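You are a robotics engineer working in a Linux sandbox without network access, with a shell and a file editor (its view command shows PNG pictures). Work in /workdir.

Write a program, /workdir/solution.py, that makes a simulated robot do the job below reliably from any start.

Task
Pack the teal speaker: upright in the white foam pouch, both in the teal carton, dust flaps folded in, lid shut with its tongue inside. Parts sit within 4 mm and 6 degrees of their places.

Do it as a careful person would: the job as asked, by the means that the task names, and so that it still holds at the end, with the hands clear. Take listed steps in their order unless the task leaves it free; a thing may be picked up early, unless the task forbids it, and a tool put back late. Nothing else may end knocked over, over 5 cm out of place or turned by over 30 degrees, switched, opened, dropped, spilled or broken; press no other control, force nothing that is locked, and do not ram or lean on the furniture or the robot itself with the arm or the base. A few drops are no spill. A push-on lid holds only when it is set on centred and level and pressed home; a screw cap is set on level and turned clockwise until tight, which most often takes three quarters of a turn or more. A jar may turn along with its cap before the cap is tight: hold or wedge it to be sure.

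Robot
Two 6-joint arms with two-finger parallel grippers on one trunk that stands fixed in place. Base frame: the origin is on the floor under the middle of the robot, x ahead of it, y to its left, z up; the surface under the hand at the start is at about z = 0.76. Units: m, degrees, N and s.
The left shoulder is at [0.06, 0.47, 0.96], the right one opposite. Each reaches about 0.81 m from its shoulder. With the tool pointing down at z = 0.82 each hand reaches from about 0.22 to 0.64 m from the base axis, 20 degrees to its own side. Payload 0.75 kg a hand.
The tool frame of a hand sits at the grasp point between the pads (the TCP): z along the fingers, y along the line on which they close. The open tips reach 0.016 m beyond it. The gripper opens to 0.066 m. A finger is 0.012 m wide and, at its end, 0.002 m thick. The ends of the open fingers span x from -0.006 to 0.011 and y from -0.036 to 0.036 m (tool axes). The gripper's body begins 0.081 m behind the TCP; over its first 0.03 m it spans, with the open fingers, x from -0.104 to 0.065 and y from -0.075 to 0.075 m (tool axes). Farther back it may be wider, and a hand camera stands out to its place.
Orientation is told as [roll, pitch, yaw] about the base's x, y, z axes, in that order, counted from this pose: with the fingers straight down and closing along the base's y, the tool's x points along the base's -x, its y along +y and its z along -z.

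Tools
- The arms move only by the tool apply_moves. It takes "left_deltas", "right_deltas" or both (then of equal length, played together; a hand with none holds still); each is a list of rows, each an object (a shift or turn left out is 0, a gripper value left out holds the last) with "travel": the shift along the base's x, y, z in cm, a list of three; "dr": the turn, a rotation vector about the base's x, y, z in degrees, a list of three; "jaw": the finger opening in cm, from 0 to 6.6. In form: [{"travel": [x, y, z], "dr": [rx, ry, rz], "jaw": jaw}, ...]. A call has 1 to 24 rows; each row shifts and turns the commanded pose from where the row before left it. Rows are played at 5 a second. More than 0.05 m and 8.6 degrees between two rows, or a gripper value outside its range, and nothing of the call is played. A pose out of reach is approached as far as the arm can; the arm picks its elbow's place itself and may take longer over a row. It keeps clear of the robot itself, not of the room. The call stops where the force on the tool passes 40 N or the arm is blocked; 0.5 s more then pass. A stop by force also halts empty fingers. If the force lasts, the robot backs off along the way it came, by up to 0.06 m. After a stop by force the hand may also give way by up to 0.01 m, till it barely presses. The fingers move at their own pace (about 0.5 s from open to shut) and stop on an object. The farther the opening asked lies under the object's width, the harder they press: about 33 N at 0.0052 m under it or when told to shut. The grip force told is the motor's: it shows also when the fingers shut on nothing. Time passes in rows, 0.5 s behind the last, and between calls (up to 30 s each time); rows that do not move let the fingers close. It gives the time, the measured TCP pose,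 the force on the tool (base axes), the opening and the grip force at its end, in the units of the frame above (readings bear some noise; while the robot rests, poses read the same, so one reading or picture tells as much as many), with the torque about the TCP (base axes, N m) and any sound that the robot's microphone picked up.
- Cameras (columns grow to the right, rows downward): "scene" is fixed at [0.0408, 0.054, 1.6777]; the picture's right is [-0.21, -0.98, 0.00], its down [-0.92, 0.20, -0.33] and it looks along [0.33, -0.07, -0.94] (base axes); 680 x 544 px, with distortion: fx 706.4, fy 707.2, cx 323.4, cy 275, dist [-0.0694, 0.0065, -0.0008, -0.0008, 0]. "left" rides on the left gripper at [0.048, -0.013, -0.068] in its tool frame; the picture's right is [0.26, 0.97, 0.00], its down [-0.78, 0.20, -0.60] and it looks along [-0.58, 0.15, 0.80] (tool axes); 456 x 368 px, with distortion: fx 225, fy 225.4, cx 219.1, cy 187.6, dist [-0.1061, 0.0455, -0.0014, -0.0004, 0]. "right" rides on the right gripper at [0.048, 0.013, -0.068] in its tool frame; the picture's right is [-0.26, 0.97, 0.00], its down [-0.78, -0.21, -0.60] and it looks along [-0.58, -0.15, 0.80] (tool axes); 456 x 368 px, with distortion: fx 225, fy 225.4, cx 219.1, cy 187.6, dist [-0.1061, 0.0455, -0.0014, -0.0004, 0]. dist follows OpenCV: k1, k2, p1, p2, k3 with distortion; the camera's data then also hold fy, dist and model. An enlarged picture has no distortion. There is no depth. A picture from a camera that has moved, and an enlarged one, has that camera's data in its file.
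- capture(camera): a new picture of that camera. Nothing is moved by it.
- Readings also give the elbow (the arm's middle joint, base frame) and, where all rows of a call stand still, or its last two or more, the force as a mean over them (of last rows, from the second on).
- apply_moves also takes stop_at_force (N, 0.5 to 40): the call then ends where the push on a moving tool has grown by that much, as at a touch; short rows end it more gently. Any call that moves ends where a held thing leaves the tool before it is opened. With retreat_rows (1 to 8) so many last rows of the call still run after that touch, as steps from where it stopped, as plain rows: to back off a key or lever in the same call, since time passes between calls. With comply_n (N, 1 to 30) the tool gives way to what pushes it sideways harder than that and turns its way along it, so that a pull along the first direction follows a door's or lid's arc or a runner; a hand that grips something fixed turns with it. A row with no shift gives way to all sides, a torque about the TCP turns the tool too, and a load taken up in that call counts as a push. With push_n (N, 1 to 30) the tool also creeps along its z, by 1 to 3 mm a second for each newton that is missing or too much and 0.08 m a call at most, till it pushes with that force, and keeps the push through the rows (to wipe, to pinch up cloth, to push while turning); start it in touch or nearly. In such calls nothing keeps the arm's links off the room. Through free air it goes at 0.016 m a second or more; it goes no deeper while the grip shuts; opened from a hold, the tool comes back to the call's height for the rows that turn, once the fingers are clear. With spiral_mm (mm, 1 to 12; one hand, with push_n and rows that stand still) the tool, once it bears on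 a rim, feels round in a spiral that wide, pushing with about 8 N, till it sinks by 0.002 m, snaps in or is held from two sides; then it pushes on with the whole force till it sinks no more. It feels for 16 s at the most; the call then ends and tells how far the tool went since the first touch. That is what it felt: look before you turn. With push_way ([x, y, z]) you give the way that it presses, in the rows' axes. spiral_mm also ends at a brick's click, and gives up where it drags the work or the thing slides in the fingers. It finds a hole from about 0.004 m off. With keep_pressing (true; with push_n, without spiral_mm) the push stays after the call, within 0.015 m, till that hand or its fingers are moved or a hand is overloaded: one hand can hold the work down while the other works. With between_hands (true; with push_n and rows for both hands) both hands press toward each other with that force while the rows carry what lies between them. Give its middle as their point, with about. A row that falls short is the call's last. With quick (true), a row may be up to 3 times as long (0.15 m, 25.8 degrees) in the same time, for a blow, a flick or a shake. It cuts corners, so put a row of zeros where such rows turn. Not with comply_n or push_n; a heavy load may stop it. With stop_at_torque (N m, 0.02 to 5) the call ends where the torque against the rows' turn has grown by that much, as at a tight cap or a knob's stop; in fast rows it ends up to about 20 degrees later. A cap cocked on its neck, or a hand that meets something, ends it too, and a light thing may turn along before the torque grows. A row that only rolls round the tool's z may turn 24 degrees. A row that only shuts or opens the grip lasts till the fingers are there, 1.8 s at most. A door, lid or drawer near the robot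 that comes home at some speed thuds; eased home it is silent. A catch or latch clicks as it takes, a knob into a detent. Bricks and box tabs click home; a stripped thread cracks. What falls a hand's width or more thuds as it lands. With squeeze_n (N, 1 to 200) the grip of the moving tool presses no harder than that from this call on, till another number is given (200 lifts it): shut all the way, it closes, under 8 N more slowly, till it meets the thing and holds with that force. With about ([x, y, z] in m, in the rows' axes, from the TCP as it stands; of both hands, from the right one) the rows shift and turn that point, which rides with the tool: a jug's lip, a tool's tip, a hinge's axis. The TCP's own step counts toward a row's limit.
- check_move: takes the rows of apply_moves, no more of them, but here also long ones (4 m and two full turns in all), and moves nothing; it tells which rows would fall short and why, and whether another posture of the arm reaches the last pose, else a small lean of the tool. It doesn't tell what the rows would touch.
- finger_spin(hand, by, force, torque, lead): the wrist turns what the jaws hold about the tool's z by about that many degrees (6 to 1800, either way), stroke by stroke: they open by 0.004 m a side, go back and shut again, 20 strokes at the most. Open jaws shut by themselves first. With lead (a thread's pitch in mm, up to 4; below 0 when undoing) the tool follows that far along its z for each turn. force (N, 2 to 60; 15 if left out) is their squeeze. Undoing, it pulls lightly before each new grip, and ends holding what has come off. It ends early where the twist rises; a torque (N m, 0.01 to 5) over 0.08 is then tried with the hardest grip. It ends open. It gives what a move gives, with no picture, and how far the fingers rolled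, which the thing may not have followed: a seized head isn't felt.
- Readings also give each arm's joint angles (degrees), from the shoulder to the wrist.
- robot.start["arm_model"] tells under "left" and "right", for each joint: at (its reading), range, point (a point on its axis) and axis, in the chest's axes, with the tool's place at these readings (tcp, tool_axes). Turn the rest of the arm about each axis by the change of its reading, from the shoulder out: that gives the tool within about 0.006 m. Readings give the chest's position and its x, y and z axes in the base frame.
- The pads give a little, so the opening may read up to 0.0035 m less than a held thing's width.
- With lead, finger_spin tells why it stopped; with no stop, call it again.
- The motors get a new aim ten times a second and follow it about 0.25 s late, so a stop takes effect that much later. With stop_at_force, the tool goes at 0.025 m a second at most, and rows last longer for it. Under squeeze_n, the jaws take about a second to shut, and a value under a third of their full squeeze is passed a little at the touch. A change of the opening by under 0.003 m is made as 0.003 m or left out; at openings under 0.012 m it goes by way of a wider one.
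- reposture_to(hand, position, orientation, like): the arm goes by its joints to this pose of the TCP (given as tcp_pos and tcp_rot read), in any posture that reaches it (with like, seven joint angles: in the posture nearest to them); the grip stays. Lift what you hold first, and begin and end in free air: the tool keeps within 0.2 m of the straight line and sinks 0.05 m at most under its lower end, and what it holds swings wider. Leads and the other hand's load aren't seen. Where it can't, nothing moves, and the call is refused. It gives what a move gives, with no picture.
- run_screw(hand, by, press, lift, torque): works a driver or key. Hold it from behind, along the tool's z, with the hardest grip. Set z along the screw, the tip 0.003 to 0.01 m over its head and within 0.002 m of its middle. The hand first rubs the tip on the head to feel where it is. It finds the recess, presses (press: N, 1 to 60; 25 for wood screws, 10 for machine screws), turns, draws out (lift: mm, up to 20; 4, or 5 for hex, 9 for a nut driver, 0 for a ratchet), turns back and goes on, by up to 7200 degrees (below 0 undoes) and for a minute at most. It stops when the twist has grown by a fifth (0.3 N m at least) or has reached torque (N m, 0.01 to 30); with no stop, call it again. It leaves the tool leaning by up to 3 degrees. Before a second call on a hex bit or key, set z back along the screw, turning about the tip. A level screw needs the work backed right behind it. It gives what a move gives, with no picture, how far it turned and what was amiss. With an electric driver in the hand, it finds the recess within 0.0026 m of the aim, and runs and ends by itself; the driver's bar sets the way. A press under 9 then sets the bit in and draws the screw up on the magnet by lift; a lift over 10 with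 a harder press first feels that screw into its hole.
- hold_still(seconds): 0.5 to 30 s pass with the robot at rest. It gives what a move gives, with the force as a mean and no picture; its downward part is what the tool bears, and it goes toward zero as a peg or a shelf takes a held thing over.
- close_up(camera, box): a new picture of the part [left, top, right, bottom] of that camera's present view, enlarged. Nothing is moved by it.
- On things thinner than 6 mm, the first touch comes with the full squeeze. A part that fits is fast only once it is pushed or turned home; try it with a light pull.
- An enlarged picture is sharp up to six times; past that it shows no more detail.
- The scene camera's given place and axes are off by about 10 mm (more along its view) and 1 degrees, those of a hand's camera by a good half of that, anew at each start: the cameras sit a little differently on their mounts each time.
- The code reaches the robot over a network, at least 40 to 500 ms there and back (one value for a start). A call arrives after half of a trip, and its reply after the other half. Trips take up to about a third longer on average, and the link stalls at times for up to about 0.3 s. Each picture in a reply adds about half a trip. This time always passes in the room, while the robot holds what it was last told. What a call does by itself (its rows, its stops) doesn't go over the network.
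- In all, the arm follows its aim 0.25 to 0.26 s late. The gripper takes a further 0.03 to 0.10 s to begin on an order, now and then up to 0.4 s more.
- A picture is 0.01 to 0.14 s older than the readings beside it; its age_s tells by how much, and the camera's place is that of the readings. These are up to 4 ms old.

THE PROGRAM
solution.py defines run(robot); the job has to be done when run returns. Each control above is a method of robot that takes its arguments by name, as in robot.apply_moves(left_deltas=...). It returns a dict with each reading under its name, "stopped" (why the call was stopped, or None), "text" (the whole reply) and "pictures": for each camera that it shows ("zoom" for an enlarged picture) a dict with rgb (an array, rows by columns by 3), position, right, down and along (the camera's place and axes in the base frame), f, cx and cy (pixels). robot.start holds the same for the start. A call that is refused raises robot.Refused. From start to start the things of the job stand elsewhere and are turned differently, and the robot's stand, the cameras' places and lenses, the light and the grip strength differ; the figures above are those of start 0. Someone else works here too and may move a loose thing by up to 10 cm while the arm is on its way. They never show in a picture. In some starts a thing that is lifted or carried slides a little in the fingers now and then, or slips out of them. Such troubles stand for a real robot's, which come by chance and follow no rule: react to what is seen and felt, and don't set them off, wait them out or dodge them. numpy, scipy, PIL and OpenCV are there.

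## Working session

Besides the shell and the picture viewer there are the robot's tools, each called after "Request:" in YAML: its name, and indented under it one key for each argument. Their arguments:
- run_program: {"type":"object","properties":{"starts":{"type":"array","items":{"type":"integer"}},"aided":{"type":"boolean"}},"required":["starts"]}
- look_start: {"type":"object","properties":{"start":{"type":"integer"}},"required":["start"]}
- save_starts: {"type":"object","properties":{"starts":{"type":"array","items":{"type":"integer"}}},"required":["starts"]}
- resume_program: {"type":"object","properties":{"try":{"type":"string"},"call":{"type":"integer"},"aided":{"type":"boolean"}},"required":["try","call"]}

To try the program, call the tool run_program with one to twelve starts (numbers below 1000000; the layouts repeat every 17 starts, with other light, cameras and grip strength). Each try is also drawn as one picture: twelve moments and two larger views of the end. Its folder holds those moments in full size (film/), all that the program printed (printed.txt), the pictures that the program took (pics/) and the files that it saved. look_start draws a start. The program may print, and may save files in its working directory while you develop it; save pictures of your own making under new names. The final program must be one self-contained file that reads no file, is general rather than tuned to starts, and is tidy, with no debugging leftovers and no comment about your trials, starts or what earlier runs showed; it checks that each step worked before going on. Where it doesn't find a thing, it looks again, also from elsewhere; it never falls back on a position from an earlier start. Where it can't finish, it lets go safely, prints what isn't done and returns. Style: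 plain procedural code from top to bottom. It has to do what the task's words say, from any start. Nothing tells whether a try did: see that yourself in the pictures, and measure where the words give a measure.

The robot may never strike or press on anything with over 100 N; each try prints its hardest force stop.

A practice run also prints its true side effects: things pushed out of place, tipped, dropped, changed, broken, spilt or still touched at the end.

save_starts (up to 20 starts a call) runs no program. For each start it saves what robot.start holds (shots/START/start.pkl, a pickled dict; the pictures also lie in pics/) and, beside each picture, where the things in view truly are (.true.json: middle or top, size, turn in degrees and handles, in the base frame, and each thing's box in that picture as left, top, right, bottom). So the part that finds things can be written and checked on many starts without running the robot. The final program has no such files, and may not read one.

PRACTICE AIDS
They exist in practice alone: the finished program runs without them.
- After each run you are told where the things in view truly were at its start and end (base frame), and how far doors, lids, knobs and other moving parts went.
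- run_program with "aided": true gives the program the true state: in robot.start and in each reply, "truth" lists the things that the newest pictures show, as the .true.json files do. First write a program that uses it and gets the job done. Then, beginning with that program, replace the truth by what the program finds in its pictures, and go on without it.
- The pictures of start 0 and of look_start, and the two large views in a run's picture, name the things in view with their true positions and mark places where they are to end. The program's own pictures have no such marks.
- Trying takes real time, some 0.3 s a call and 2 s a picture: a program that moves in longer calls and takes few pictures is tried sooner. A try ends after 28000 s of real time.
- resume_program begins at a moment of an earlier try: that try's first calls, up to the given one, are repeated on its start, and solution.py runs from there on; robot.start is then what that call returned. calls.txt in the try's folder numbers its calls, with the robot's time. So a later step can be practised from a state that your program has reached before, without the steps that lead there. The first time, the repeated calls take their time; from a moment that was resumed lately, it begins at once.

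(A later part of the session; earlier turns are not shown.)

```bash
cd /workdir; cat src/a_base.py src/b_shapes.py src/c_vision.py
```

```text
"""Pack the teal speaker into the foam pouch and the teal carton, and shut the carton.

The things are found by fitting their outlines to pictures. Each hand calibrates itself
from its own camera before it touches anything, and every step is checked by a new look.
Poses are 4x4 matrices, lengths are in metres and angles in radians.
"""
import itertools

import cv2
import numpy as np
from numpy.linalg import inv, norm
from scipy.optimize import least_squares
from scipy.spatial.transform import Rotation

DEG = np.pi / 180
TABLE = 0.76


class Trouble(Exception):
    """A step did not go as meant; the job goes on from a new look at the bench."""


# ---------------------------------------------------------------- geometry

def rx(a):
    c, s = np.cos(a), np.sin(a)
    return np.array([[1, 0, 0], [0, c, -s], [0, s, c]])


def ry(a):
    c, s = np.cos(a), np.sin(a)
    return np.array([[c, 0, s], [0, 1, 0], [-s, 0, c]])


def rz(a):
    c, s = np.cos(a), np.sin(a)
    return np.array([[c, -s, 0], [s, c, 0], [0, 0, 1]])


def frame(R=np.eye(3), p=(0, 0, 0)):
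    T = np.eye(4)
    T[:3, :3], T[:3, 3] = R, p
    return T


def shift(x=0, y=0, z=0):
    return frame(p=(x, y, z))


def apply(T, points):
    return np.asarray(points) @ T[:3, :3].T + T[:3, 3]


def unit(v):
    return v / np.maximum(norm(v, axis=-1, keepdims=True), 1e-12)


def turn(vector):
    return Rotation.from_rotvec(vector).as_matrix()


def from_six(x):
    return frame(turn(x[3:]), x[:3])


def to_six(T):
    return np.r_[T[:3, 3], Rotation.from_matrix(T[:3, :3]).as_rotvec()]


def blend(A, B, u):
    step = to_six(inv(A) @ B)
    return A @ from_six(u * step)


def yaw_of(T):
    return np.arctan2(T[1, 0] - T[0, 1], T[0, 0] + T[1, 1])


def tilt_of(T):
    return np.arccos(np.clip(T[2, 2], -1, 1))


def levelled(T, height):
    """The pose stood upright about the point at that height on its axis."""
    return frame(rz(yaw_of(T)), apply(T, [0, 0, height]) - [0, 0, height])


# ---------------------------------------------------------------- shapes
# A mesh has vertices V, triangles F, their colours C and edges E (two vertices, two
# triangles). A thing's frame lies in the middle of its foot, with x along its length.

NOTHING, DARK, SHADE, WHITE, TEAL = range(5)
HEIGHT = {'speaker': 0.085, 'pouch': 0.090, 'carton': 0.117}
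HALF_SIZE = {'speaker': (0.0435, 0.026), 'pouch': (0.0504, 0.031), 'carton': (0.0565, 0.035)}
FLAP_HINGE, FLAP_LENGTH = (0.0555, 0.116), 0.038
LID_HINGE, LID_LENGTH = (-0.034, 0.118), 0.0667
OPEN_FOLDS = np.array([132, 132, 140, 100]) * DEG    # flap at +x, flap at -x, lid, tongue
TIP = np.array([0.0036, 0, 0.016])                   # middle of the fingertips, tool axes
WIDE = 0.066


def loft(loops, colours, T=np.eye(4)):
    """A closed mesh through loops of points; colours are: first cap, each band, last cap."""
    n, last = len(loops[0]), (len(loops) - 1) * len(loops[0])
    faces = [(0, i + 1, i, colours[0]) for i in range(1, n - 1)]
    faces += [(last, last + i, last + i + 1, colours[-1]) for i in range(1, n - 1)]
    for k, i in itertools.product(range(len(loops) - 1), range(n)):
        a, b = k * n + i, k * n + (i + 1) % n
        faces += [(a, b, b + n, colours[k + 1]), (a, b + n, a + n, colours[k + 1])]
    V, F, C = apply(T, np.concatenate(loops)), np.array(faces)[:, :3], np.array(faces)[:, 3]
    if np.linalg.det(V[F]).sum() < 0:
        F = F[:, ::-1]
    sides = {}
    for f, corners in enumerate(F):
        for i in range(3):
            sides.setdefault(tuple(sorted((corners[i], corners[i - 1]))), []).append(f)
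    return dict(V=V, F=F, C=C, E=np.array([ends + tuple(f) for ends, f in sides.items()]))


def join(meshes):
    nv = np.cumsum([0] + [len(m['V']) for m in meshes])
    nf = np.cumsum([0] + [len(m['F']) for m in meshes])
    return dict(V=np.concatenate([m['V'] for m in meshes]),
                C=np.concatenate([m['C'] for m in meshes]),
                F=np.concatenate([m['F'] + v for m, v in zip(meshes, nv)]),
                E=np.concatenate([m['E'] + [v, v, f, f] for m, v, f in zip(meshes, nv, nf)]))


def moved(mesh, T):
    return dict(mesh, V=apply(T, mesh['V']))


def rect(x0, x1, y0, y1):
    return [(x0, y0), (x1, y0), (x1, y1), (x0, y1)]


def rounded(a, b, r, z, n=4):
    return [(sx * (a - r) + r * np.cos(u + k * np.pi / 2), sy * (b - r) + r * np.sin(u + k * np.pi / 2), z)
            for k, (sx, sy) in enumerate([(1, 1), (-1, 1), (-1, -1), (1, -1)])
            for u in np.linspace(0, np.pi / 2, n)]


def slab(outline, z0, z1, colours, T=np.eye(4)):
    return loft([[(x, y, z) for x, y in outline] for z in (z0, z1)], colours, T)


def speaker_mesh():
    a, b, h, r = HALF_SIZE['speaker'][0], 0.0252, HEIGHT['speaker'], 0.0062
    levels = [(r - r * np.sin(u), r - r * np.cos(u)) for u in np.linspace(0.12, np.pi / 2, 4)]
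    levels += [(inset, h - z) for inset, z in levels[::-1]]
    body = loft([rounded(a - i, b - i, r - i, z) for i, z in levels], [TEAL] * 9)
    grille = loft([rounded(0.0392, 0.0378, 0.004, y, 3) for y in (0.023, 0.0268)], [DARK] * 3,
                  frame(rx(np.pi / 2), [0, 0, 0.042]))
    knob = slab([(0.0104 * np.cos(u) - 0.0121, 0.0104 * np.sin(u)) for u in np.arange(16) * np.pi / 8],
                h, 0.0953, [DARK] * 3)
    key = slab(rect(0.0098, 0.0254, -0.0058, 0.0058), h, 0.0867, [DARK] * 3)
    return join([body, grille, knob, key])


def pouch_mesh():
    (a, b), h, r, w = HALF_SIZE['pouch'], HEIGHT['pouch'], 0.0077, 0.0031
    return loft([rounded(a, b, r, 0), rounded(a, b, r, h), rounded(a - w, b - w, r - w, h),
                 rounded(a - w, b - w, r - w, w)], [WHITE, WHITE, WHITE, SHADE, SHADE])


def carton_mesh(folds=OPEN_FOLDS):
    (a, b), h, w, band, up = HALF_SIZE['carton'], HEIGHT['carton'], 0.0015, 0.096, rx(np.pi / 2)
    parts = [slab(rect(-a, a, -b, b), 0, w, [DARK, DARK, SHADE]),
             slab(rect(-a, a, 0, h), b - w, b, [SHADE, SHADE, WHITE], frame(up)),
             slab(rect(-a, a, 0, band), b - w, b, [SHADE, SHADE, WHITE], frame(rz(np.pi) @ up)),
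             slab(rect(-a, a, band, h), b - w, b, [SHADE, SHADE, TEAL], frame(rz(np.pi) @ up))]
    for end, fold in zip((1, -1), folds):
        parts.append(slab(rect(-b, b, 0, FLAP_HINGE[1]), a - w, a + 1e-5, [SHADE, TEAL, TEAL],
                          frame(rz(end * np.pi / 2) @ up)))
        flap = [(0, -0.033), (-end * FLAP_LENGTH, -0.0297), (-end * FLAP_LENGTH, 0.020), (0, 0.0335)]
        parts.append(slab(flap, -w / 2, w / 2, [WHITE] * 3,
                          frame(ry(end * fold), [end * FLAP_HINGE[0], 0, FLAP_HINGE[1]])))
    lid = frame(rx(folds[2]), [0, *LID_HINGE])
    tongue = [(-0.0545, 0), (0.0545, 0), (0.0545, 0.008), (0.048, 0.016), (-0.048, 0.016), (-0.0545, 0.008)]
    parts.append(slab(rect(-a, a, 0, LID_LENGTH), -w / 2, w / 2, [WHITE] * 3, lid))
    parts.append(slab(tongue, -w / 2, w / 2, [WHITE] * 3, lid @ frame(rx(-folds[3]), [0, LID_LENGTH, 0])))
    return join(parts)


def fingers_mesh(gap):
    sections = [(0.016, rect(-0.0014, 0.0086, -0.0002, 0.0016)),
                (-0.038, rect(-0.0222, 0.018, 0.0059, 0.0291)),
                (-0.060, rect(-0.030, 0.026, 0.008, 0.032))]
    return join([loft([[(x, side * (gap / 2 + y), z) for x, y in outline] for z, outline in sections],
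                      [DARK] * 4) for side in (1, -1)])


# ---------------------------------------------------------------- vision
# Poses and meshes in this part are in the camera's frame.

def camera_of(pic):
    x = unit(np.asarray(pic['right']))
    z = unit(pic['along'] - x * (x @ pic['along']))
    return frame(np.stack([x, np.cross(z, x), z], 1), pic['position'])


def pixels(pic, P):
    z = np.maximum(P[..., 2], 1e-3)
    x, y = P[..., 0] / z, P[..., 1] / z
    if 'dist' in pic:
        k1, k2, p1, p2, k3 = pic['dist']
        r2 = np.minimum(x * x + y * y, 3)
        g = 1 + r2 * (k1 + r2 * (k2 + r2 * k3))
        x, y = (x * g + 2 * p1 * x * y + p2 * (r2 + 2 * x * x),
                y * g + p1 * (r2 + 2 * y * y) + 2 * p2 * x * y)
    return np.stack([pic['f'] * x + pic['cx'], pic.get('fy', pic['f']) * y + pic['cy']], -1)


def in_view(pic, uv, margin=4):
    return ((uv > margin) & (uv < np.array(pic['rgb'].shape[1::-1]) - 1 - margin)).all(-1)


def channels(pic):
    """Whiteness, tealness and log brightness of a picture."""
    if 'channels' not in pic:
        rgb = cv2.GaussianBlur(pic['rgb'].astype(np.float32), (0, 0), 0.8) / 255
        teal = np.clip(rgb[..., 1:].min(2) - rgb[..., 0], 0, 1) * 1.6
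        pic['channels'] = np.stack([rgb.min(2), teal, np.log(rgb.mean(2) + 0.1)], -1)
    return pic['channels']


def sample(image, uv):
    rows = np.float32(uv).reshape(-1, uv.shape[-2], 2)
    values = [cv2.remap(image, part, None, cv2.INTER_LINEAR, borderMode=cv2.BORDER_REPLICATE)
              for part in np.array_split(rows, 1 + len(rows) // 30000)]
    return np.concatenate(values).reshape(uv.shape[:-1] + image.shape[2:])


def first_hit(mesh, rays):
    """How far along each ray the mesh is met (in ray lengths), and its colour there."""
    corners = mesh['V'][mesh['F']]
    volume = np.linalg.det(corners)
    front = volume < 0
    corners = corners[front]
    a, b, c = (np.float32(rays) @ np.float32(np.cross(corners[:, i], corners[:, i - 1]).T) for i in range(3))
    nearness = np.where((a >= 0) & (b >= 0) & (c >= 0), (a + b + c) / -volume[front], 0)
    best = nearness.max(1)
    return 1 / np.maximum(best, 1e-6), np.where(best > 0, mesh['C'][front][nearness.argmax(1)], NOTHING)


def pick_rows(table, keep):
    return {key: column[keep] for key, column in table.items()}


def outline(mesh, T, others=(), step=0.003):
    """The visible edge points P of a mesh at pose T, in the mesh's own frame.

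    The normal N points from the colour 'low' to the colour 'high'.
    """
    mesh = moved(mesh, T)
    V, E, C = mesh['V'], mesh['E'], mesh['C']
    front = np.linalg.det(V[mesh['F']]) < 0
    one, two = front[E[:, 2]], front[E[:, 3]]
    E = E[(one != two) | (one & two & (C[E[:, 2]] != C[E[:, 3]]))]
    start, span = V[E[:, 0]], V[E[:, 1]] - V[E[:, 0]]
    count = np.round(norm(np.cross(unit(start), span), axis=1) / step + 0.15).astype(int)
    k = np.repeat(np.arange(len(E)), count)
    u = (np.concatenate([np.arange(n) for n in count]) + 0.5) / count[k]
    P = start[k] + u[:, None] * span[k]
    N = unit(np.cross(P, span[k]))
    depth, colour = first_hit(join([mesh, *others]), np.concatenate([P + 0.0006 * N, P - 0.0006 * N, P]))
    hidden = (1 - depth.reshape(3, -1)) * norm(P, axis=1)
    a, b, _ = colour.reshape(3, -1)
    keep = (a != b) & (hidden[2] < 0.0015) & (hidden.max(0) < 0.008) & (P[:, 2] > 0.02)
    N = np.where((a > b)[:, None], N, -N)
    return pick_rows(dict(P=apply(inv(T), P), N=N @ T[:3, :3], high=np.maximum(a, b), low=np.minimum(a, b)), keep)


def is_strong(edges):
    """Which edge points have a bright colour against a dark one, or teal against any."""
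    return (edges['high'] == TEAL) | ((edges['high'] > DARK) & (edges['low'] <= DARK))


def on_screen(pic, T, edges):
    P = apply(T, edges['P'])
    uv = pixels(pic, P)
    along = unit(pixels(pic, P + 1e-4 * np.cross(unit(P), edges['N'] @ T[:3, :3].T)) - uv)
    return uv, np.stack([along[:, 1], -along[:, 0]], 1)


def match_edges(pic, T, edges, reach):
    """For each edge point, the picture's edge within reach pixels: its place, normal and weight."""
    uv, n = on_screen(pic, T, edges)
    each = np.arange(len(uv))
    s = np.arange(-int(reach) - 3.0, int(reach) + 4)
    line = uv[:, None] + s[None, :, None] * n[:, None]
    profile = sum(sample(channels(pic), line + k * (n[:, None, ::-1] * [1, -1])) for k in (-1.5, 0, 1.5)) / 3
    kind = np.select([edges['high'] == TEAL, edges['high'] == DARK], [1, 2], 0)
    rise = (profile[:, 2:] - profile[:, :-2])[each, :, kind]
    rise = np.where((kind == 2)[:, None], np.abs(rise), rise)
    peak = (rise[:, 1:-1] >= rise[:, 2:]) & (rise[:, 1:-1] >= rise[:, :-2])
    j = (peak * np.minimum(rise[:, 1:-1], 0.25) * np.exp(-0.7 * (s[2:-2] / reach) ** 2)).argmax(1)
    a, b, c = (rise[each, j + k] for k in range(3))
    offset = s[j + 2] + np.clip(0.5 * (a - c) / np.minimum(a - 2 * b + c, -1e-6), -0.5, 0.5)
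    weight = np.clip((b - 0.015) / 0.08, 0, 1) * peak[each, j] * in_view(pic, uv)
    weight *= np.where((edges['high'] == WHITE) & (edges['low'] == SHADE), 0.5, 1)
    return uv + offset[:, None] * n, n, weight


def fit(pic, mesh, T, others, spread, reach=0.008, use=None):
    """Refine a pose by the picture's edges; spread tells how far it may shift and turn.

    Returns the pose and the share of the visible outline that the picture bears out.
    """
    middle = frame(p=mesh['V'].mean(0))
    before, after, x = T @ middle, inv(middle), np.zeros(6)
    prior = np.diag(np.repeat(spread, 6 // len(spread)) ** -2.0)
    scale = pic['f'] / norm(before[:3, 3])
    for width in np.geomspace(reach, 0.0008, 7):
        width = max(width * scale, 2.5)
        edges = outline(mesh, T, others)
        edges = pick_rows(edges, use(edges) if use else edges['high'] > DARK)
        if len(edges['P']) < 10:
            return T, 0
        goal, n, weight = match_edges(pic, T, edges, width)

        def miss(x):
            return ((pixels(pic, apply(before @ from_six(x) @ after, edges['P'])) - goal) * n).sum(1)

        for part in (0.6, 0.4, 0.3, 0.25):
            r = miss(x)
            J = np.stack([miss(x + 1e-5 * v) - r for v in np.eye(6)], 1) / 1e-5
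            w = weight / (1 + (r / (part * width)) ** 2) ** 2 / (0.6 * width) ** 2
            x = x - np.linalg.solve(J.T @ (J * w[:, None]) + prior, J.T @ (w * r) + prior @ x)
        T = before @ from_six(x) @ after
    counted = in_view(pic, goal) & (True if use else is_strong(edges))
    good = (np.abs(miss(x)) < max(1.5, 0.0008 * scale)) & (weight > 0.2)
    return T, (good & counted).sum() / max(counted.sum(), 30)


def search(pic, mesh, T, shifts, yaws, others=()):
    """The best of the shifts for each yaw about the pose T, as (score, pose), best first."""
    found = []
    for yaw in yaws:
        U = T @ frame(rz(yaw))
        edges = outline(mesh, U, others, step=0.007)
        edges = pick_rows(edges, is_strong(edges))
        if len(edges['P']) < 10:
            continue
        across = on_screen(pic, U, edges)[1] * max(1.5, 0.0025 * pic['f'] / norm(U[:3, 3]))
        uv = pixels(pic, apply(U, edges['P'])[None] + (shifts @ T[:3, :3].T)[:, None])
        rise = sample(channels(pic), uv + across) - sample(channels(pic), uv - across)
        rise = np.where(edges['high'] == TEAL, rise[..., 1], rise[..., 0]) * in_view(pic, uv)
        score = np.clip(rise / 0.25, -1, 1).mean(1)
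        found.append((score.max(), T @ frame(rz(yaw), shifts[score.argmax()])))
    return sorted(found, key=lambda entry: -entry[0])


def grid(span, step, axes=2):
    line = np.arange(-span, span + step / 2, step)
    return np.stack(np.meshgrid(line, line, line if axes == 3 else 0), -1).reshape(-1, 3)


def enlarge(robot, name, lens, points, margin=6):
    """An enlarged picture round some points, or None if they are out of the camera's view."""
    size = np.array(lens['rgb'].shape[1::-1])
    uv = pixels(lens, points)
    low, high = np.maximum(uv.min(0) - margin, 0), np.minimum(uv.max(0) + margin, size)
    if (high - low).min() < 20:
        return None
    return robot.close_up(camera=name, box=[int(v) for v in (*low, *high)])['pictures']['zoom']


def padded(mesh, pad):
    """The corners of a box round the mesh."""
    return np.array(list(itertools.product(*zip(mesh['V'].min(0) - pad, mesh['V'].max(0) + pad))))
```

```bash
cd /workdir; cat src/d_arm.py src/e_look.py
```

```text
# ---------------------------------------------------------------- arms
# The joints' readings are off by constant angles ('offset'), and the camera sits off its
# given place ('mount'). Both are found from pictures. 'hand' poses are true ones.

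DOWN = np.diag([-1.0, 1.0, -1.0])
TOOL_AXES = ry(-np.pi / 2) @ DOWN
PLAY = np.array([0.24, 0.85, 0.15, 0.08, 0.22, 0.14]) * DEG    # half the friction's dead band
LOWEST = np.array([-170, -100, 26, -170, 15, -171]) * DEG
HIGHEST = np.array([170, 66, 165, 170, 122, 171]) * DEG
OVER_ALL = 0.20                                                 # a height over all things


def forward(arm, q):
    upper, fore, tool, crank = arm['links']
    R = rz(q[0]) @ ry(q[1] + q[2] - np.pi / 2)
    wrist = arm['shoulder'] + (rz(q[0]) @ ry(q[1] + crank))[:, 2] * upper + R[:, 0] * fore
    R = R @ rx(q[3]) @ ry(q[4]) @ rx(q[5]) @ TOOL_AXES
    return frame(R, wrist + tool * R[:, 2])


def inverse(arm, T):
    """The joint angles for a tool pose; out of reach, the arm comes out stretched."""
    upper, fore, tool, crank = arm['links']
    w = T[:3, 3] - tool * T[:3, 2] - arm['shoulder']
    d = min(norm(w), upper + fore - 1e-6)
    waist = np.arctan2(w[1], w[0])
    lift = np.arctan2(norm(w[:2]), w[2]) - np.arccos((upper**2 + d * d - fore**2) / (2 * upper * d)) - crank
    elbow = np.arccos((d * d - upper**2 - fore**2) / (2 * upper * fore)) + crank
    M = (rz(waist) @ ry(lift + elbow - np.pi / 2)).T @ T[:3, :3] @ TOOL_AXES.T
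    return np.array([waist, lift, elbow, np.arctan2(M[1, 0], -M[2, 0]), np.arccos(np.clip(M[0, 0], -1, 1)),
                     np.arctan2(M[0, 1], M[0, 2])])


def tool_read(reply, side):
    R = Rotation.from_euler('xyz', reply[side + '_tcp_rot'], degrees=True).as_matrix()
    return frame(R @ DOWN, reply[side + '_tcp_pos'])


def new_arm(robot, side):
    model, chest = robot.start['arm_model'][side], np.array(robot.start['chest position'])
    shoulder, elbow, wrist = (np.array(model['point'][i]) for i in (1, 3, 5))
    crank = np.arctan2(norm((elbow - shoulder)[:2]) * np.sign((elbow - shoulder)[:2] @ (wrist - shoulder)[:2]),
                       (elbow - shoulder)[2]) - model['at'][1] * DEG
    tool, lens = tool_read(robot.start, side), robot.start['pictures'][side]
    given = inv(tool) @ camera_of(lens)
    arm = dict(robot=robot, side=side, shoulder=np.round(chest + shoulder, 3), lens=lens,
               links=(norm(elbow - shoulder), norm(wrist - elbow), norm(model['tcp'] - wrist), crank),
               given=given, mount=given, offset=np.zeros(6), trim=np.eye(4), views=[], held=None,
               aim=tool, lead=np.zeros(6), way=np.zeros(6), gap=robot.start[side + '_grip_width'])
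    arm['q'] = inverse(arm, tool)
    return arm


def hand(arm, q=None):
    return forward(arm, (arm['q'] if q is None else q) + arm['offset']) @ arm['trim']


def joints_for(arm, H):
    return inverse(arm, H @ inv(arm['trim'])) - arm['offset']


def reaches(arm, H, spare=0):
    q = joints_for(arm, H)
    return bool((q > LOWEST + spare).all() and (q < HIGHEST - spare).all())


def drive(arm, path, jaw=None, touching=False, **options):
    """Play a path of joint angles, with the command leading each joint through its friction."""
    side, lead, way, mark = arm['side'], arm['lead'], arm['way'], arm['q']
    rows, aims = [], []
    for q in path:
        new_way = np.where(np.abs(q - mark) > 0.06 * DEG, np.sign(q - mark), way)
        mark = np.where((q - mark) * new_way > 0, q, mark)
        lead, way = lead + (new_way - way) * PLAY, new_way
        last, aim = (aims or [arm['aim']])[-1], forward(arm, q + lead)
        step = to_six(inv(last) @ aim)
        count = int(max(norm(step[:3]) / 0.048, norm(step[3:]) / (8.4 * DEG))) + 1
        travel, spin = last[:3, :3] @ step[:3] * 100 / count, last[:3, :3] @ step[3:] / DEG / count
        rows += [dict(travel=travel.tolist(), dr=spin.tolist()) for _ in range(count)]
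        aims.append(aim)
    if jaw is not None:
        rows[0]['jaw'] = jaw * 100
    for first in range(0, len(rows), 24):
        reply = arm['robot'].apply_moves(**{side + '_deltas': rows[first:first + 24]}, **options)
        if reply['stopped']:
            break
    tool = tool_read(reply, side)
    arm.update(q=inverse(arm, tool), gap=reply[side + '_grip_width'], aim=aims[-1], way=way, lead=lead)
    if reply['stopped']:
        arm.update(aim=tool, way=np.zeros(6), lead=np.zeros(6))
        raise Trouble('the %s arm was stopped: %s' % (side, reply['stopped']))
    if not touching:
        arm['lead'] = np.clip(q + lead - arm['q'], -5 * DEG, 5 * DEG)
    return reply


def eased(count):
    """Shares of a way that begin and end gently."""
    speed = np.minimum(1, np.minimum(np.arange(1, count + 3), np.arange(count + 2, 0, -1)) / 3)
    return np.cumsum(speed) / speed.sum()


def line_to(arm, H, step, start=None):
    """Joint angles along a straight line to the pose H, with the wrist kept within its range."""
    qa = arm['q'] if start is None else joints_for(arm, start)
    qb = joints_for(arm, H)
    A, B = hand(arm, np.r_[qa[:5], 0]), hand(arm, np.r_[qb[:5], 0])
    length = max(norm(B[:3, 3] - A[:3, 3]) / step, np.abs(qb - qa).max() / (250 * DEG * step))
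    path = []
    for u in eased(int(length) + 1) if length > 0.05 else ():
        spin = (1 - u) * qa[5] + u * qb[5]
        q = joints_for(arm, blend(A, B, u))
        path.append(np.r_[q[:5], spin + q[5]])
    return path


def move(arm, poses, step=0.03, **options):
    """Go in straight lines through some poses."""
    path = []
    for start, H in zip([None, *poses], poses):
        path += line_to(arm, H, step, start)
    return drive(arm, path or [arm['q']], **options)


def settle(arm, H, point, within=0.0008, below=0.005):
    """Correct by the readings till that point of the hand is in its place.

    Small misses are left to the wrist, whose joints have the least friction.
    """
    for _ in range(6):
        now = hand(arm)
        miss, twist = apply(H, point) - apply(now, point), yaw_of(H @ inv(now))
        wrist = apply(now, [0, 0, -arm['links'][2]])
        lever = apply(now, point) - wrist
        swing = turn(np.cross(lever, miss * [1, 1, 0]) / (lever @ lever) - twist * unit(lever))
        goal = frame(swing, wrist) @ frame(p=-wrist) @ now
        if not -0.002 < miss[2] < below or tilt_of(H @ inv(goal)) > 1.2 * DEG:
            goal = shift(z=-np.clip(miss[2], 0, below) * (miss[2] < below)) @ H
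        elif norm(miss[:2]) < within and abs(twist) < 0.5 * DEG:
            break
        drive(arm, [joints_for(arm, goal)])


def set_jaw(arm, gap, **options):
    return drive(arm, [arm['q']] * 2, jaw=gap, touching=True, **options)


def leaned(arm, H, point, most, spare=0):
    """The pose leaned about a point of the hand as little as the arm's reach needs, or None."""
    pivot = apply(H, point)
    axis = unit(np.cross(pivot - arm['shoulder'], [0, 0, 1]))
    for lean in np.linspace(0, most, int(most / (1.5 * DEG)) + 2):
        pose = frame(turn(lean * axis), pivot) @ frame(p=-pivot) @ H
        if joints_for(arm, pose)[2] > LOWEST[2] + spare:
            return pose if reaches(arm, pose, spare) else None
    return None


def within_reach(arm, H, point, most):
    pose = leaned(arm, H, point, most)
    if pose is None:
        raise Trouble('the %s arm does not reach its work' % arm['side'])
    return pose


def lowest_point(arm):
    """The foot of what the hand holds, or else its fingertips."""
    return arm['hold'][:3, 3] if arm['held'] else TIP


def lifted(arm, H, height):
    """The pose raised till its lowest point is that high over the bench."""
    point = lowest_point(arm)
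    H = shift(z=max(0, TABLE + height - apply(H, point)[2])) @ H
    pose = leaned(arm, H, point, 40 * DEG)
    return H if pose is None else pose


def park(arm):
    """Take the hand out of the way and out of the scene camera's view of the work."""
    H = frame(DOWN, [0.30, 0.50 * np.sign(arm['shoulder'][1]), 1.05])
    if norm(hand(arm)[:3, 3] - H[:3, 3]) > 0.03:
        move(arm, [lifted(arm, hand(arm), OVER_ALL), H], step=0.045, jaw=None if arm['held'] else WIDE)


# ---------------------------------------------------------------- finding the things

def new_things():
    meshes = dict(speaker=speaker_mesh(), pouch=pouch_mesh(), carton=carton_mesh())
    things = {name: dict(name=name, pose=None, touches=0, contents=[]) for name in meshes}
    for name, mesh in meshes.items():
        shape(things[name], mesh)
    things['carton']['folds'] = OPEN_FOLDS.copy()
    return things


def shape(thing, shell):
    """Give a thing its mesh, with what it holds, and points along its edges to keep clear of."""
    ends = shell['V'][shell['E'][:, :2]]
    points = np.concatenate([ends[:, 0] + u * (ends[:, 1] - ends[:, 0]) for u in np.linspace(0, 1, 12)])
    points = points[np.unique(np.round(points / 0.008), axis=0, return_index=True)[1]]
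    thing.update(shell=shell, mesh=join([shell, *thing['contents']]), points=points)


def meshes_of(things, view, but=()):
    """The meshes of the things with a known place, as seen from a camera at that pose."""
    return [moved(thing['mesh'], inv(view) @ thing['pose']) for thing in things.values()
            if thing['pose'] is not None and thing['name'] not in but]


def find_in_scene(robot, pic, thing):
    """Search the bench for a thing in the scene camera's picture; returns its pose or None."""
    view, mesh, top = camera_of(pic), thing['mesh'], HEIGHT[thing['name']]
    white, teal = channels(pic)[..., 0] > 0.45, channels(pic)[..., 1] > 0.3
    share = cv2.blur(np.float32(teal if thing['name'] == 'speaker' else white | teal), (9, 9))
    shifts, found = grid(0.04, 0.004), []
    yaws = np.arange(0, 360 if thing['name'] == 'carton' else 180, 9) * DEG
    for x, y in itertools.product(np.arange(0.25, 0.58, 0.08), np.arange(-0.32, 0.33, 0.08)):
        T = inv(view) @ shift(x, y, TABLE)
        uv = pixels(pic, apply(T, shifts + [0, 0, top]))
        likely = (sample(share, uv[None])[0] > 0.3) & in_view(pic, uv)
        if likely.any():
            found += search(pic, mesh, T, shifts[likely], yaws)[:1]
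    for score, T in sorted(found, key=lambda entry: -entry[0])[:3]:
        near = enlarge(robot, 'scene', pic, apply(T, padded(mesh, 0.012)))
        flips = (0,) if thing['name'] == 'carton' else (0, np.pi)
        T, quality = max((fit(near, mesh, T @ frame(rz(flip)), (), (0.02, 0.02)) for flip in flips),
                         key=lambda entry: entry[1])
        if quality > 0.55 and tilt_of(view @ T) < 8 * DEG:
            ray = apply(view @ T, [0, 0, top]) - view[:3, 3]
            place = view[:3, 3] + ray * (TABLE + top - view[2, 3]) / ray[2]
            return frame(rz(yaw_of(view @ T)), place - [0, 0, top])
    return None


def work_area(pic, things):
    """The corners of the patch of bench from its near edge to the farthest of the things."""
    feet = np.concatenate([apply(thing['pose'], rounded(*HALF_SIZE[name], 0, 0))
                           for name, thing in things.items() if thing['pose'] is not None])
    low, high = feet.min(0)[:2], feet.max(0)[:2]
    x, y = np.meshgrid(low[0] - np.arange(-0.02, 0.2, 0.002), np.arange(low[1] - 0.05, high[1] + 0.05, 0.004))
    points = apply(inv(camera_of(pic)), np.stack([x, y, np.full_like(x, TABLE)], -1))
    red = sample(cv2.GaussianBlur(np.float32(pic['rgb'][..., 0]), (0, 0), 0.8), pixels(pic, points))
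    other = np.abs(np.log((red + 10) / (np.quantile(red[:, :10], 0.3) + 10))) > 0.45
    edges = x[0, np.c_[other[:, :-1], np.ones(len(x))].argmax(1)][~other[:, :8].any(1)]
    low[0] = min(low[0], np.median(edges) + 0.03) if len(edges) > 10 else low[0]
    return low - [0, 0.02], high + [0, 0.02]


def find_fingers(arm):
    """Find where the camera sits on the hand from the outline of the open fingers."""
    mesh, T = fingers_mesh(arm['gap']), inv(arm['given'])
    pic = arm['robot'].close_up(camera=arm['side'], box=[0, 0, *arm['lens']['rgb'].shape[1::-1]])['pictures']['zoom']

    def near_tips(edges):
        return edges['P'][:, 2] > -0.025

    edges = outline(mesh, T, step=0.002)
    edges = pick_rows(edges, near_tips(edges))
    smooth = cv2.GaussianBlur(channels(pic)[..., 2], (0, 0), 1.2)
    slopes = np.stack([cv2.Sobel(smooth, cv2.CV_32F, 1, 0), cv2.Sobel(smooth, cv2.CV_32F, 0, 1)], -1) / 4
    shifts = grid(0.018, 0.001, axes=3)
    scores = []
    for some in np.array_split(shifts, 20):
        slope = sample(slopes, pixels(pic, apply(T, edges['P'])[None] + some[:, None]))
        across = np.abs((slope * on_screen(pic, T, edges)[1]).sum(-1))
        scores.append(np.minimum(across * (across / (norm(slope, axis=-1) + 1e-6)) ** 4, 0.06).mean(1))
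    T = frame(p=shifts[np.concatenate(scores).argmax()]) @ T
    T, quality = fit(pic, mesh, T, (), (0.01, 0.006), 0.0015, near_tips)
    return inv(T), quality


def calibrate(arm):
    """Find the joints' offsets: things stand upright on the bench and stay put between views."""
    def misses(x):
        trim, out, last = from_six(x[6:]), [x / np.repeat([1.5 * DEG, 0.001, 0.5 * DEG], [6, 3, 3])], {}
        for key, q, seen in arm['views']:
            T = forward(arm, q + x[:6]) @ trim @ arm['mount'] @ seen
            out += [T[:2, 2] / (0.35 * DEG), [(T[2, 3] - TABLE - HEIGHT[key[0]]) / 0.003]]
            if key in last:
                out.append(to_six(inv(last[key]) @ T)[[0, 1, 2, 5]] / [0.0005, 0.0005, 0.001, 0.2 * DEG])
            last[key] = T
        return np.concatenate(out)

    x = np.r_[arm['offset'], to_six(arm['trim'])]
    for scale in (8, 1.5):
        x = least_squares(misses, x, loss='cauchy', f_scale=scale, x_scale=0.01, max_nfev=15).x
    arm['offset'], arm['trim'] = x[:6], from_six(x[6:])


def hand_picture(arm, points):
    """An enlarged picture from the hand's camera round some points in the base frame."""
    pic = enlarge(arm['robot'], arm['side'], arm['lens'], apply(inv(hand(arm) @ arm['mount']), points))
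    if pic is None:
        raise Trouble('the %s hand does not see its work' % arm['side'])
    arm['q'] = inverse(arm, camera_of(pic) @ inv(arm['given']))
    return pic, hand(arm) @ arm['mount']


def in_hand(arm):
    """The meshes of the fingers and of what they hold, in the camera's frame."""
    meshes = [fingers_mesh(arm['gap'])]
    if arm['held']:
        meshes.append(moved(arm['held']['mesh'], arm['hold']))
    return [moved(mesh, inv(arm['mount'])) for mesh in meshes]


def look(arm, things, name, doubt=0.015):
    """Measure a standing thing with the hand's camera; doubt is how far off it may be.

    Returns the picture and the thing's pose in the camera's frame.
    """
    thing, top, free = things[name], HEIGHT[name], name != 'speaker' and not arm['held']
    spread = (0.03, 0.1) if free else (0.03, 0.03, 0.001, 0.003, 0.003, 0.1)
    for doubt in (doubt, 0.07):
        pic, view = hand_picture(arm, apply(thing['pose'], padded(thing['mesh'], doubt)))
        others = in_hand(arm) + meshes_of(things, view, but=[name])
        yaws = np.linspace(-1, 1, 5) * min(300 * doubt, 10) * DEG
        found = search(pic, thing['mesh'], inv(view) @ thing['pose'], grid(doubt, 0.002), yaws, others)
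        T, quality = fit(pic, thing['mesh'], found[0][1], others, spread) if found else (None, 0)
        if quality > 0.65 and tilt_of(view @ T) < 10 * DEG:
            break
    else:
        raise Trouble('the %s is not where it was seen before' % name)
    if free:
        arm['views'].append(((name, thing['touches']), arm['q'], T @ shift(z=top)))
        calibrate(arm)
    thing['pose'] = levelled(hand(arm) @ arm['mount'] @ T, top)
    return pic, T


def bearing(arm, point):
    return np.arctan2(point[1] - arm['shoulder'][1], point[0] - arm['shoulder'][0])


def viewpoint(arm, thing, yaw, distance, lean=0):
    """A pose from which the hand's camera sees a thing's top past the fingertips, or None."""
    target = apply(thing['pose'], [0, 0, HEIGHT[thing['name']]])
    sight = distance * unit(np.array([-0.25, 0, 1])) + arm['mount'][:3, 3]
    sight += np.array([-0.03, 0, 0.04]) * (thing['name'] == 'carton')
    for lean in np.arange(lean, 50 * DEG, 3 * DEG):
        R = turn(-lean * rz(bearing(arm, target))[:, 1]) @ rz(yaw) @ DOWN
        H = frame(R, target - R @ sight)
        H = shift(z=max(0, TABLE + OVER_ALL - apply(H, TIP)[2])) @ H
        if reaches(arm, H, spare=8 * DEG):
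            return H
    return None


def view_from_above(arm, things, name, yaw=None, doubt=0.02):
    """Move the empty hand over a thing, turned to about that yaw, and look at it."""
    yaw = yaw_of(hand(arm) @ frame(DOWN)) if yaw is None else yaw
    for yaw in (yaw, bearing(arm, things[name]['pose'][:3, 3])):
        H = viewpoint(arm, things[name], yaw, 0.19)
        if H is not None:
            move(arm, [lifted(arm, hand(arm), OVER_ALL), H], step=0.04, jaw=WIDE)
            return look(arm, things, name, doubt)
    raise Trouble('the %s arm cannot look at the %s' % (arm['side'], name))


def is_ready(arm):
    return len(arm['views']) >= 5


def get_ready(arm, things, name):
    """Calibrate an arm by looking at a thing from several sides."""
    mounts = [find_fingers(arm)]
    for swing, distance, lean in ((0, 0.23, 8), (-80, 0.19, 0), (-20, 0.27, 28), (80, 0.19, 0), (20, 0.18, 0)):
        yaw = bearing(arm, things[name]['pose'][:3, 3]) + swing * DEG
        H = viewpoint(arm, things[name], yaw, distance, lean * DEG)
        if H is None:
            continue
        move(arm, [H], step=0.04)
        if len(mounts) < 3:
            mounts.append(find_fingers(arm))
            arm['mount'] = max(mounts, key=lambda entry: entry[1])[0]
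        look(arm, things, name, doubt=0.06 if not arm['views'] else 0.025)


def survey(robot, arms, things):
    """Find every thing that no hand holds with the scene camera; returns its picture."""
    for arm in arms:
        park(arm)
    pic = robot.capture(camera='scene')['pictures']['scene']
    for name, thing in things.items():
        if all(arm['held'] is not thing for arm in arms):
            thing['pose'] = find_in_scene(robot, pic, thing)
            thing['touches'] += 1
            if thing['pose'] is None:
                raise Trouble('the %s is not in sight' % name)
    return pic
```

```bash
cd /workdir; cat src/f_plan.py src/g_carry.py src/h_fold.py src/z_run.py
```

```text
# ---------------------------------------------------------------- planning

GRIP_DEPTH = {'speaker': 0.013, 'pouch': 0.010}
HAND_BOXES = np.array([[(-0.006, -0.041, 0.004), (0.011, 0.041, 0.016)],        # fingers
                       [(-0.013, -0.050, -0.014), (0.014, 0.050, 0.004)],
                       [(-0.023, -0.062, -0.039), (0.019, 0.062, -0.014)],
                       [(-0.030, -0.075, -0.081), (0.026, 0.075, -0.039)],
                       [(0.020, -0.035, -0.100), (0.085, 0.035, -0.052)],       # camera
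                       [(-0.104, -0.075, -0.200), (0.085, 0.075, -0.081)]])     # body
FLIPS = (np.eye(4), frame(rz(np.pi)))


def obstacles(things, but=()):
    points = [apply(thing['pose'], thing['points']) for thing in things.values()
              if thing['pose'] is not None and thing['name'] not in but]
    return np.concatenate(points + [[(0, 0, 0)]])


def room(points, T, boxes):
    """The least distance from some points to boxes that stand at the pose T."""
    P = apply(inv(T), points)[:, None]
    return norm(np.maximum(np.maximum(boxes[:, 0] - P, P - boxes[:, 1]), 0), axis=2).min()


def box_of(thing):
    return np.array([[thing['mesh']['V'].min(0), thing['mesh']['V'].max(0)]])


def room_for(arm, points, H):
    """The room round a hand at the pose H and round what it holds."""
    load = room(points, H @ arm['hold'], box_of(arm['held'])) if arm['held'] else np.inf
    return min(load, room(points, H, HAND_BOXES))


def pose_cost(arm, points, H, point, most):
    """How awkward a working pose is; infinite where it is out of reach or too tight."""
    pose = leaned(arm, H, point, most, spare=2 * DEG) if norm(H[:2, 3] - arm['shoulder'][:2]) < 0.7 else None
    gap = -1 if pose is None else room(points, pose, HAND_BOXES)
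    if gap < 0.004:
        return np.inf
    q = joints_for(arm, pose)
    return (tilt_of(pose @ inv(H)) / (4 * DEG) + max(0, 0.02 - gap) / 0.004
            + max(0, 40 * DEG - q[2]) / (15 * DEG) + (q[5] / (120 * DEG)) ** 2)


def grips(arms, things, name):
    """The ways to hold a thing across its width, as (cost, arm, the thing's pose in the hand)."""
    thing = things[name]
    if thing['pose'] is None:
        return [(0, arm, arm['hold']) for arm in arms if arm['held'] is thing]
    points, found = obstacles(things, but=[name]), []
    middle = [0, box_of(thing)[0, :, 1].mean(), HEIGHT[name] - GRIP_DEPTH[name]]
    for arm, flip, pitch in itertools.product(arms, FLIPS, np.array([0, -10, 10, -20, 20]) * DEG):
        grip = frame(flip[:3, :3] @ ry(pitch) @ DOWN, middle) @ frame(p=-TIP)
        cost = pose_cost(arm, points, thing['pose'] @ grip, TIP, 5 * DEG) + abs(pitch) / (7 * DEG)
        found += [(cost, arm, inv(grip))] if cost < np.inf else []
    return found


def best_way(options, points, place, heights):
    """The cheapest of some grips to bring a thing down over a place, as (cost, arm, hold, flip)."""
    best = (np.inf, None, None, None)
    for (cost, arm, hold), flip in itertools.product(options, FLIPS):
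        for height, most in zip(heights, (3 * DEG, 0)):
            if cost < best[0]:
                cost += pose_cost(arm, points, place @ flip @ shift(z=height) @ inv(hold), hold[:3, 3], most)
        if cost < best[0]:
            best = (cost, arm, hold, flip)
    return best


def way_into(arms, things, name, container):
    rim = HEIGHT[container]
    return best_way(grips(arms, things, name), obstacles(things, but=[name, container]),
                    things[container]['pose'], (rim + 0.006, rim + GRIP_DEPTH[name] - HEIGHT[name]))


def transfers(things):
    return [pair for pair in (('speaker', 'pouch'), ('pouch', 'carton')) if pair[0] in things]


def hitch(arms, things):
    """How awkward the transfers that remain are; one that no arm can make counts heavily."""
    return sum(min(way_into(arms, things, *pair)[0], limit) for pair, limit in zip(transfers(things), (60, 25)))


def free_places(arms, things, area, name):
    """Free places for a thing on the bench, those that both arms reach well first."""
    points, found = obstacles(things, but=[name]) * [1, 1, 0] + [0, 0, TABLE], []
    for yaw in np.arange(0, 180, 30) * DEG:
        half = np.abs(rz(yaw)[:2, :2]) @ HALF_SIZE[name]
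        for x, y in itertools.product(*map(np.arange, area[0] + half, area[1] - half, (0.02, 0.02))):
            place = frame(rz(yaw), [x, y, TABLE])
            gap = room(points, place, box_of(things[name]))
            far = max(norm((place[:3, 3] - arm['shoulder'])[:2]) for arm in arms)
            if gap > 0.02:
                found.append((max(far, 0.54) + max(0, 0.055 - gap), place))
    return [place for _, place in sorted(found, key=lambda entry: entry[0])]


def way_aside(arms, things, area, name):
    """The best place to set a thing down for what follows, as (cost, arm, hold, place)."""
    options, points = grips(arms, things, name), obstacles(things, but=[name])
    best, tried = (np.inf, None, None, None), 0
    for place in free_places(arms, things, area, name) if options else ():
        cost, arm, hold, flip = best_way(options, points, place, (0.02, 0))
        if cost < np.inf:
            cost = cost / 2 + hitch(arms, dict(things, **{name: dict(things[name], pose=place)}))
            best, tried = min(best, (cost, arm, hold, place @ flip), key=lambda entry: entry[0]), tried + 1
        if tried > (12 if best[0] < 12 else 120):
            break
    return best


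def next_move(arms, things, area):
    """What to carry next, as (name, arm, hold, goal); the goal is a container's name or a place."""
    name, container = transfers(things)[0]
    held = [arm['held']['name'] for arm in arms if arm['held']]
    if held in ([], [name]):
        cost, arm, hold, _ = way_into(arms, things, name, container)
        moves = [(hitch(arms, things) if not held else cost, name, arm, hold, container)] if arm else []
    else:
        moves = []
    for other in held or [other for other in ('pouch', 'speaker') if other in things]:
        if not moves or min(move[0] for move in moves) > 12:
            cost, arm, hold, place = way_aside(arms, things, area, other)
            moves += [(cost + 6, other, arm, hold, place)] if arm else []
    if not moves:
        raise Trouble('no arm can bring the %s to the %s' % (name, container))
    return min(moves, key=lambda entry: entry[0])[1:]


# ---------------------------------------------------------------- picking and placing

CARRY_HEIGHTS = (0.11, 0.135, 0.16, 0.19)
FLOOR = {'pouch': 0.0031, 'carton': 0.0015}


def carry(arm, things, H, heights=CARRY_HEIGHTS):
    """Bring the load to the pose H, at the lowest height that clears the other things."""
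    points = obstacles(things)
    for height in heights:
        via = [lifted(arm, hand(arm), height), lifted(arm, H, height)]
        if all(room_for(arm, points, hand(arm, q)) > 0.01 for q in line_to(arm, via[1], 0.015, via[0])):
            break
    move(arm, [*via, H], step=0.025)


def lower(arm, above, H, point):
    """Go down from one pose to another, and come back if something is in the way."""
    now = hand(arm)
    astray = frame((now @ inv(above))[:3, :3], apply(H, point)) @ frame(p=-apply(H, point))
    move(arm, [astray @ H], step=0.012)
    if apply(hand(arm), point)[2] > apply(H, point)[2] + 0.005:
        move(arm, [now])
        raise Trouble('the %s hand met something on its way down' % arm['side'])


def measure_hold(arm):
    """See how the load sits in the fingers; the empty pouch gives too much to be measured."""
    thing = arm['held']
    if arm['gap'] < 0.02:
        arm['held'] = None
        raise Trouble('the %s is not in the fingers' % thing['name'])
    if thing['name'] == 'pouch' and not thing['contents']:
        return
    pic, _ = hand_picture(arm, apply(hand(arm) @ arm['hold'], padded(thing['mesh'], 0.008)))
    T, quality = fit(pic, thing['mesh'], inv(arm['mount']) @ arm['hold'], in_hand(arm)[:1], (0.01, 0.05), 0.005)
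    if quality < 0.3:
        raise Trouble('the %s has moved in the fingers' % thing['name'])
    arm['hold'] = arm['mount'] @ T


def pick(arm, things, name, hold):
    """Take a thing across its width so that it has the pose 'hold' in the hand."""
    thing = things[name]

    def over(rise, lean):
        return within_reach(arm, shift(z=rise) @ thing['pose'] @ inv(hold), TIP, lean * DEG)

    view_from_above(arm, things, name, yaw_of(thing['pose'] @ inv(hold) @ frame(DOWN)), doubt=0.03)
    move(arm, [over(0.04, 25)])
    look(arm, things, name, doubt=0.008)
    above = over(GRIP_DEPTH[name] + 0.007, 12)
    move(arm, [above], step=0.015)
    settle(arm, above, TIP)
    lower(arm, above, over(0.001, 9), TIP)
    settle(arm, over(0, 9), TIP, within=0.0015)
    set_jaw(arm, 0, squeeze_n=25 if name == 'speaker' or thing['contents'] else 3)
    arm.update(held=thing, hold=inv(hand(arm)) @ thing['pose'])
    thing.update(pose=None, touches=thing['touches'] + 1)
    move(arm, [lifted(arm, hand(arm), 0.025)], step=0.012)
    measure_hold(arm)


def let_go(arm):
    """Ease the grip, open the fingers a little and rise; returns the load's last pose."""
    pose = hand(arm) @ arm['hold']
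    set_jaw(arm, 0, squeeze_n=3)
    set_jaw(arm, min(2 * HALF_SIZE[arm['held']['name']][1] + 0.004, WIDE))
    arm['held'] = None
    move(arm, [lifted(arm, hand(arm), apply(hand(arm), TIP)[2] - TABLE + 0.04)], step=0.015, squeeze_n=200)
    return pose


def load_at(arm, pose, lean):
    return within_reach(arm, pose @ inv(arm['hold']), arm['hold'][:3, 3], lean * DEG)


def set_down(arm, things, place):
    """Stand the load on the bench."""
    thing = arm['held']
    carry(arm, things, load_at(arm, shift(z=0.02) @ place, 10), (0.02, *CARRY_HEIGHTS))
    measure_hold(arm)
    lower(arm, load_at(arm, shift(z=0.02) @ place, 10), load_at(arm, shift(z=-0.001) @ place, 3), arm['hold'][:3, 3])
    pose = let_go(arm)
    thing['pose'] = frame(rz(yaw_of(pose)), [*pose[:2, 3], TABLE])
    view_from_above(arm, things, thing['name'])


def side_view(arm, things, container, H):
    """The pose beside H from which the camera best fixes a container's place, past the load."""
    thing, points, found = things[container], obstacles(things), []
    for aside, back, height in itertools.product((-0.115, -0.085, 0.085, 0.115), (-0.005, 0.025), (0.11, 0.15, 0.19)):
        V = lifted(arm, frame(p=H[:3, :2] @ [back, aside] * [1, 1, 0]) @ H, height)
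        if reaches(arm, V) and room_for(arm, points, V) > 0.012:
            T = inv(V @ arm['mount']) @ thing['pose']
            edges = outline(thing['mesh'], T, in_hand(arm), step=0.005)
            seen = is_strong(edges) & in_view(arm['lens'], pixels(arm['lens'], apply(T, edges['P'])), 12)
            rows = np.c_[edges['N'][:, :2], np.cross(edges['P'], edges['N'])[:, 2] / 0.03][seen]
            firmness = np.linalg.eigvalsh(rows.T @ rows)[0]
            found.append((np.sqrt(abs(firmness)) - tilt_of(V @ inv(H)) / (15 * DEG) - 8 * height, V))
    if not found:
        raise Trouble('there is no view of the %s' % container)
    return max(found, key=lambda entry: entry[0])[1]


def put_into(arm, things, container):
    """Lower the load into a container till the fingertips are at the rim, and let it go."""
    thing, target, rim = arm['held'], things[container], HEIGHT[container]
    flip = way_into([arm], things, thing['name'], container)[3]

    def at(height, lean):
        return load_at(arm, target['pose'] @ flip @ shift(z=height), lean)

    carry(arm, things, side_view(arm, things, container, at(rim + 0.015, 15)))
    look(arm, things, container, doubt=0.025)
    carry(arm, things, at(rim + 0.015, 15))
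    measure_hold(arm)
    foot = arm['hold'][:3, 3]
    move(arm, [at(rim + 0.007, 8)])
    settle(arm, at(rim + 0.007, 8), foot)
    lower(arm, at(rim + 0.007, 8), at(rim - 0.012, 6), foot)
    tips = apply(inv(arm['hold']), TIP + [(-0.005, 0, 0), (0.005, 0, 0)])[:, 2].min()
    lower(arm, at(rim - 0.012, 6), at(rim + 0.007 - tips, 3), foot)
    settle(arm, at(rim + 0.002 - tips, 3), foot)
    let_go(arm)
    thing['pose'] = target['pose'] @ flip @ shift(z=FLOOR[container])
    target['touches'] += 1
    check_seat(arm, things, thing['name'], container)


def check_seat(arm, things, name, container):
    """See that a thing sits in its container; from then on it counts as a part of it."""
    thing, target = things[name], things[container]
    seat = inv(target['pose']) @ thing['pose']
    pic, T = view_from_above(arm, things, container, doubt=0.015)
    U, quality = fit(pic, thing['mesh'], T @ seat, [*in_hand(arm), moved(target['shell'], T)], (0.005, 0.02), 0.004)
    seat = inv(T) @ U
    print(name, quality, to_six(seat) * np.repeat([1000, 1 / DEG], 3))
    target['contents'].append(moved(thing['mesh'], seat))
    shape(target, target['shell'])
    del things[name]


# ---------------------------------------------------------------- folding
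# A hinge's frame has x along the crease and y towards the carton's middle.

HINGES = [frame(rz(end * np.pi / 2), [end * FLAP_HINGE[0], -0.004, FLAP_HINGE[1]]) for end in (1, -1)]
HINGES += [shift(0, *LID_HINGE)]
LENGTHS = (FLAP_LENGTH, FLAP_LENGTH, LID_LENGTH)
LAP = 0.012    # how far a fingertip reaches past the free edge that it pushes


def stroke(length, start, end):
    """The way of a fingertip that gets behind a flap, lifts it and presses it down."""
    def arc(radius, angle):
        return np.array([0, radius * np.cos(angle), radius * np.sin(angle)])

    upright, step = min(start, np.pi / 2), 0.005 / length
    way = [arc(length, a) - [0, 0, LAP + 0.01 * (a - upright)] for a in np.arange(start, upright, -step)]
    way += [arc(length - LAP, a) for a in np.linspace(upright, end, int((upright - end) / step) + 2)]
    return [way[0] + [0, -0.008, 0], *way]


def stroke_poses(arm, things, part, way):
    """The open hand's poses that take one fingertip along a way, and how awkward they are."""
    hinge, best = things['carton']['pose'] @ HINGES[part], (np.inf, None)
    for flip, side in zip(FLIPS, (-1, 1)):
        tip = TIP + [0, side * WIDE / 2, 0]
        poses = [leaned(arm, hinge @ frame(flip[:3, :3] @ DOWN, p) @ frame(p=-tip), tip, 25 * DEG) for p in way]
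        if all(H is not None for H in poses):
            spins = np.array([joints_for(arm, H)[5] for H in poses])
            cost = max(tilt_of(H @ frame(DOWN)) for H in poses) / (5 * DEG) + (np.abs(spins).max() / (120 * DEG)) ** 2
            best = min(best, (cost, poses), key=lambda entry: entry[0])
    return best


def fold(arm, things, part, end):
    """Fold a dust flap or the lid in to that angle with the inside of one open finger."""
    carton = things['carton']
    way = stroke(LENGTHS[part], carton['folds'][part], end)
    poses = stroke_poses(arm, things, part, way)[1]
    if poses is None:
        raise Trouble('the %s arm does not reach round the carton' % arm['side'])
    move(arm, [lifted(arm, hand(arm), OVER_ALL), lifted(arm, poses[0], OVER_ALL), poses[0]], jaw=WIDE)
    settle(arm, poses[0], TIP, within=0.003)
    carton['touches'] += 1
    return poses


# ---------------------------------------------------------------- the job

def distance(arm, thing):
    return norm((thing['pose'][:3, 3] - arm['shoulder'])[:2])


def give_way(arms, arm):
    for other in arms:
        if other is not arm:
            park(other)


def take_stock(robot, arms, things, error):
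    """Find the things; returns the work area and the scene camera's error, seen by a hand."""
    area = np.array(work_area(survey(robot, arms, things), things))
    sighted = {name: thing['pose'] for name, thing in things.items() if thing['pose'] is not None}
    for name in sighted:
        things[name]['pose'] = shift(*error) @ sighted[name]
    if not any(arm['held'] for arm in arms):
        name = 'pouch' if 'pouch' in things else 'carton'
        arm = min(arms, key=lambda arm: distance(arm, things[name]))
        if is_ready(arm):
            view_from_above(arm, things, name, doubt=0.03)
        else:
            get_ready(arm, things, name)
        error = (things[name]['pose'] - sighted.pop(name))[:2, 3]
        for name in sighted:
            things[name]['pose'] = shift(*error) @ sighted[name]
    return area + error, error


def make_ready(arms, arm, things):
    give_way(arms, arm)
    if not is_ready(arm):
        names = [name for name in things if name != 'speaker']
        get_ready(arm, things, min(names, key=lambda name: distance(arm, things[name]) - 0.15 * (name == 'pouch')))


def carry_next(arms, things, area):
    name, arm, hold, goal = next_move(arms, things, area)
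    make_ready(arms, arm, things)
    if not arm['held']:
        pick(arm, things, name, hold)
    if isinstance(goal, str):
        put_into(arm, things, goal)
    else:
        set_down(arm, things, goal)


def run(robot):
    arms, things = [new_arm(robot, side) for side in ('left', 'right')], new_things()
    area, error = None, np.zeros(2)
    for _ in range(3):
        try:
            area, error = take_stock(robot, arms, things, error)
            while transfers(things):
                carry_next(arms, things, area)
            break
        except Trouble as trouble:
            print(trouble)
    return arms, things
```

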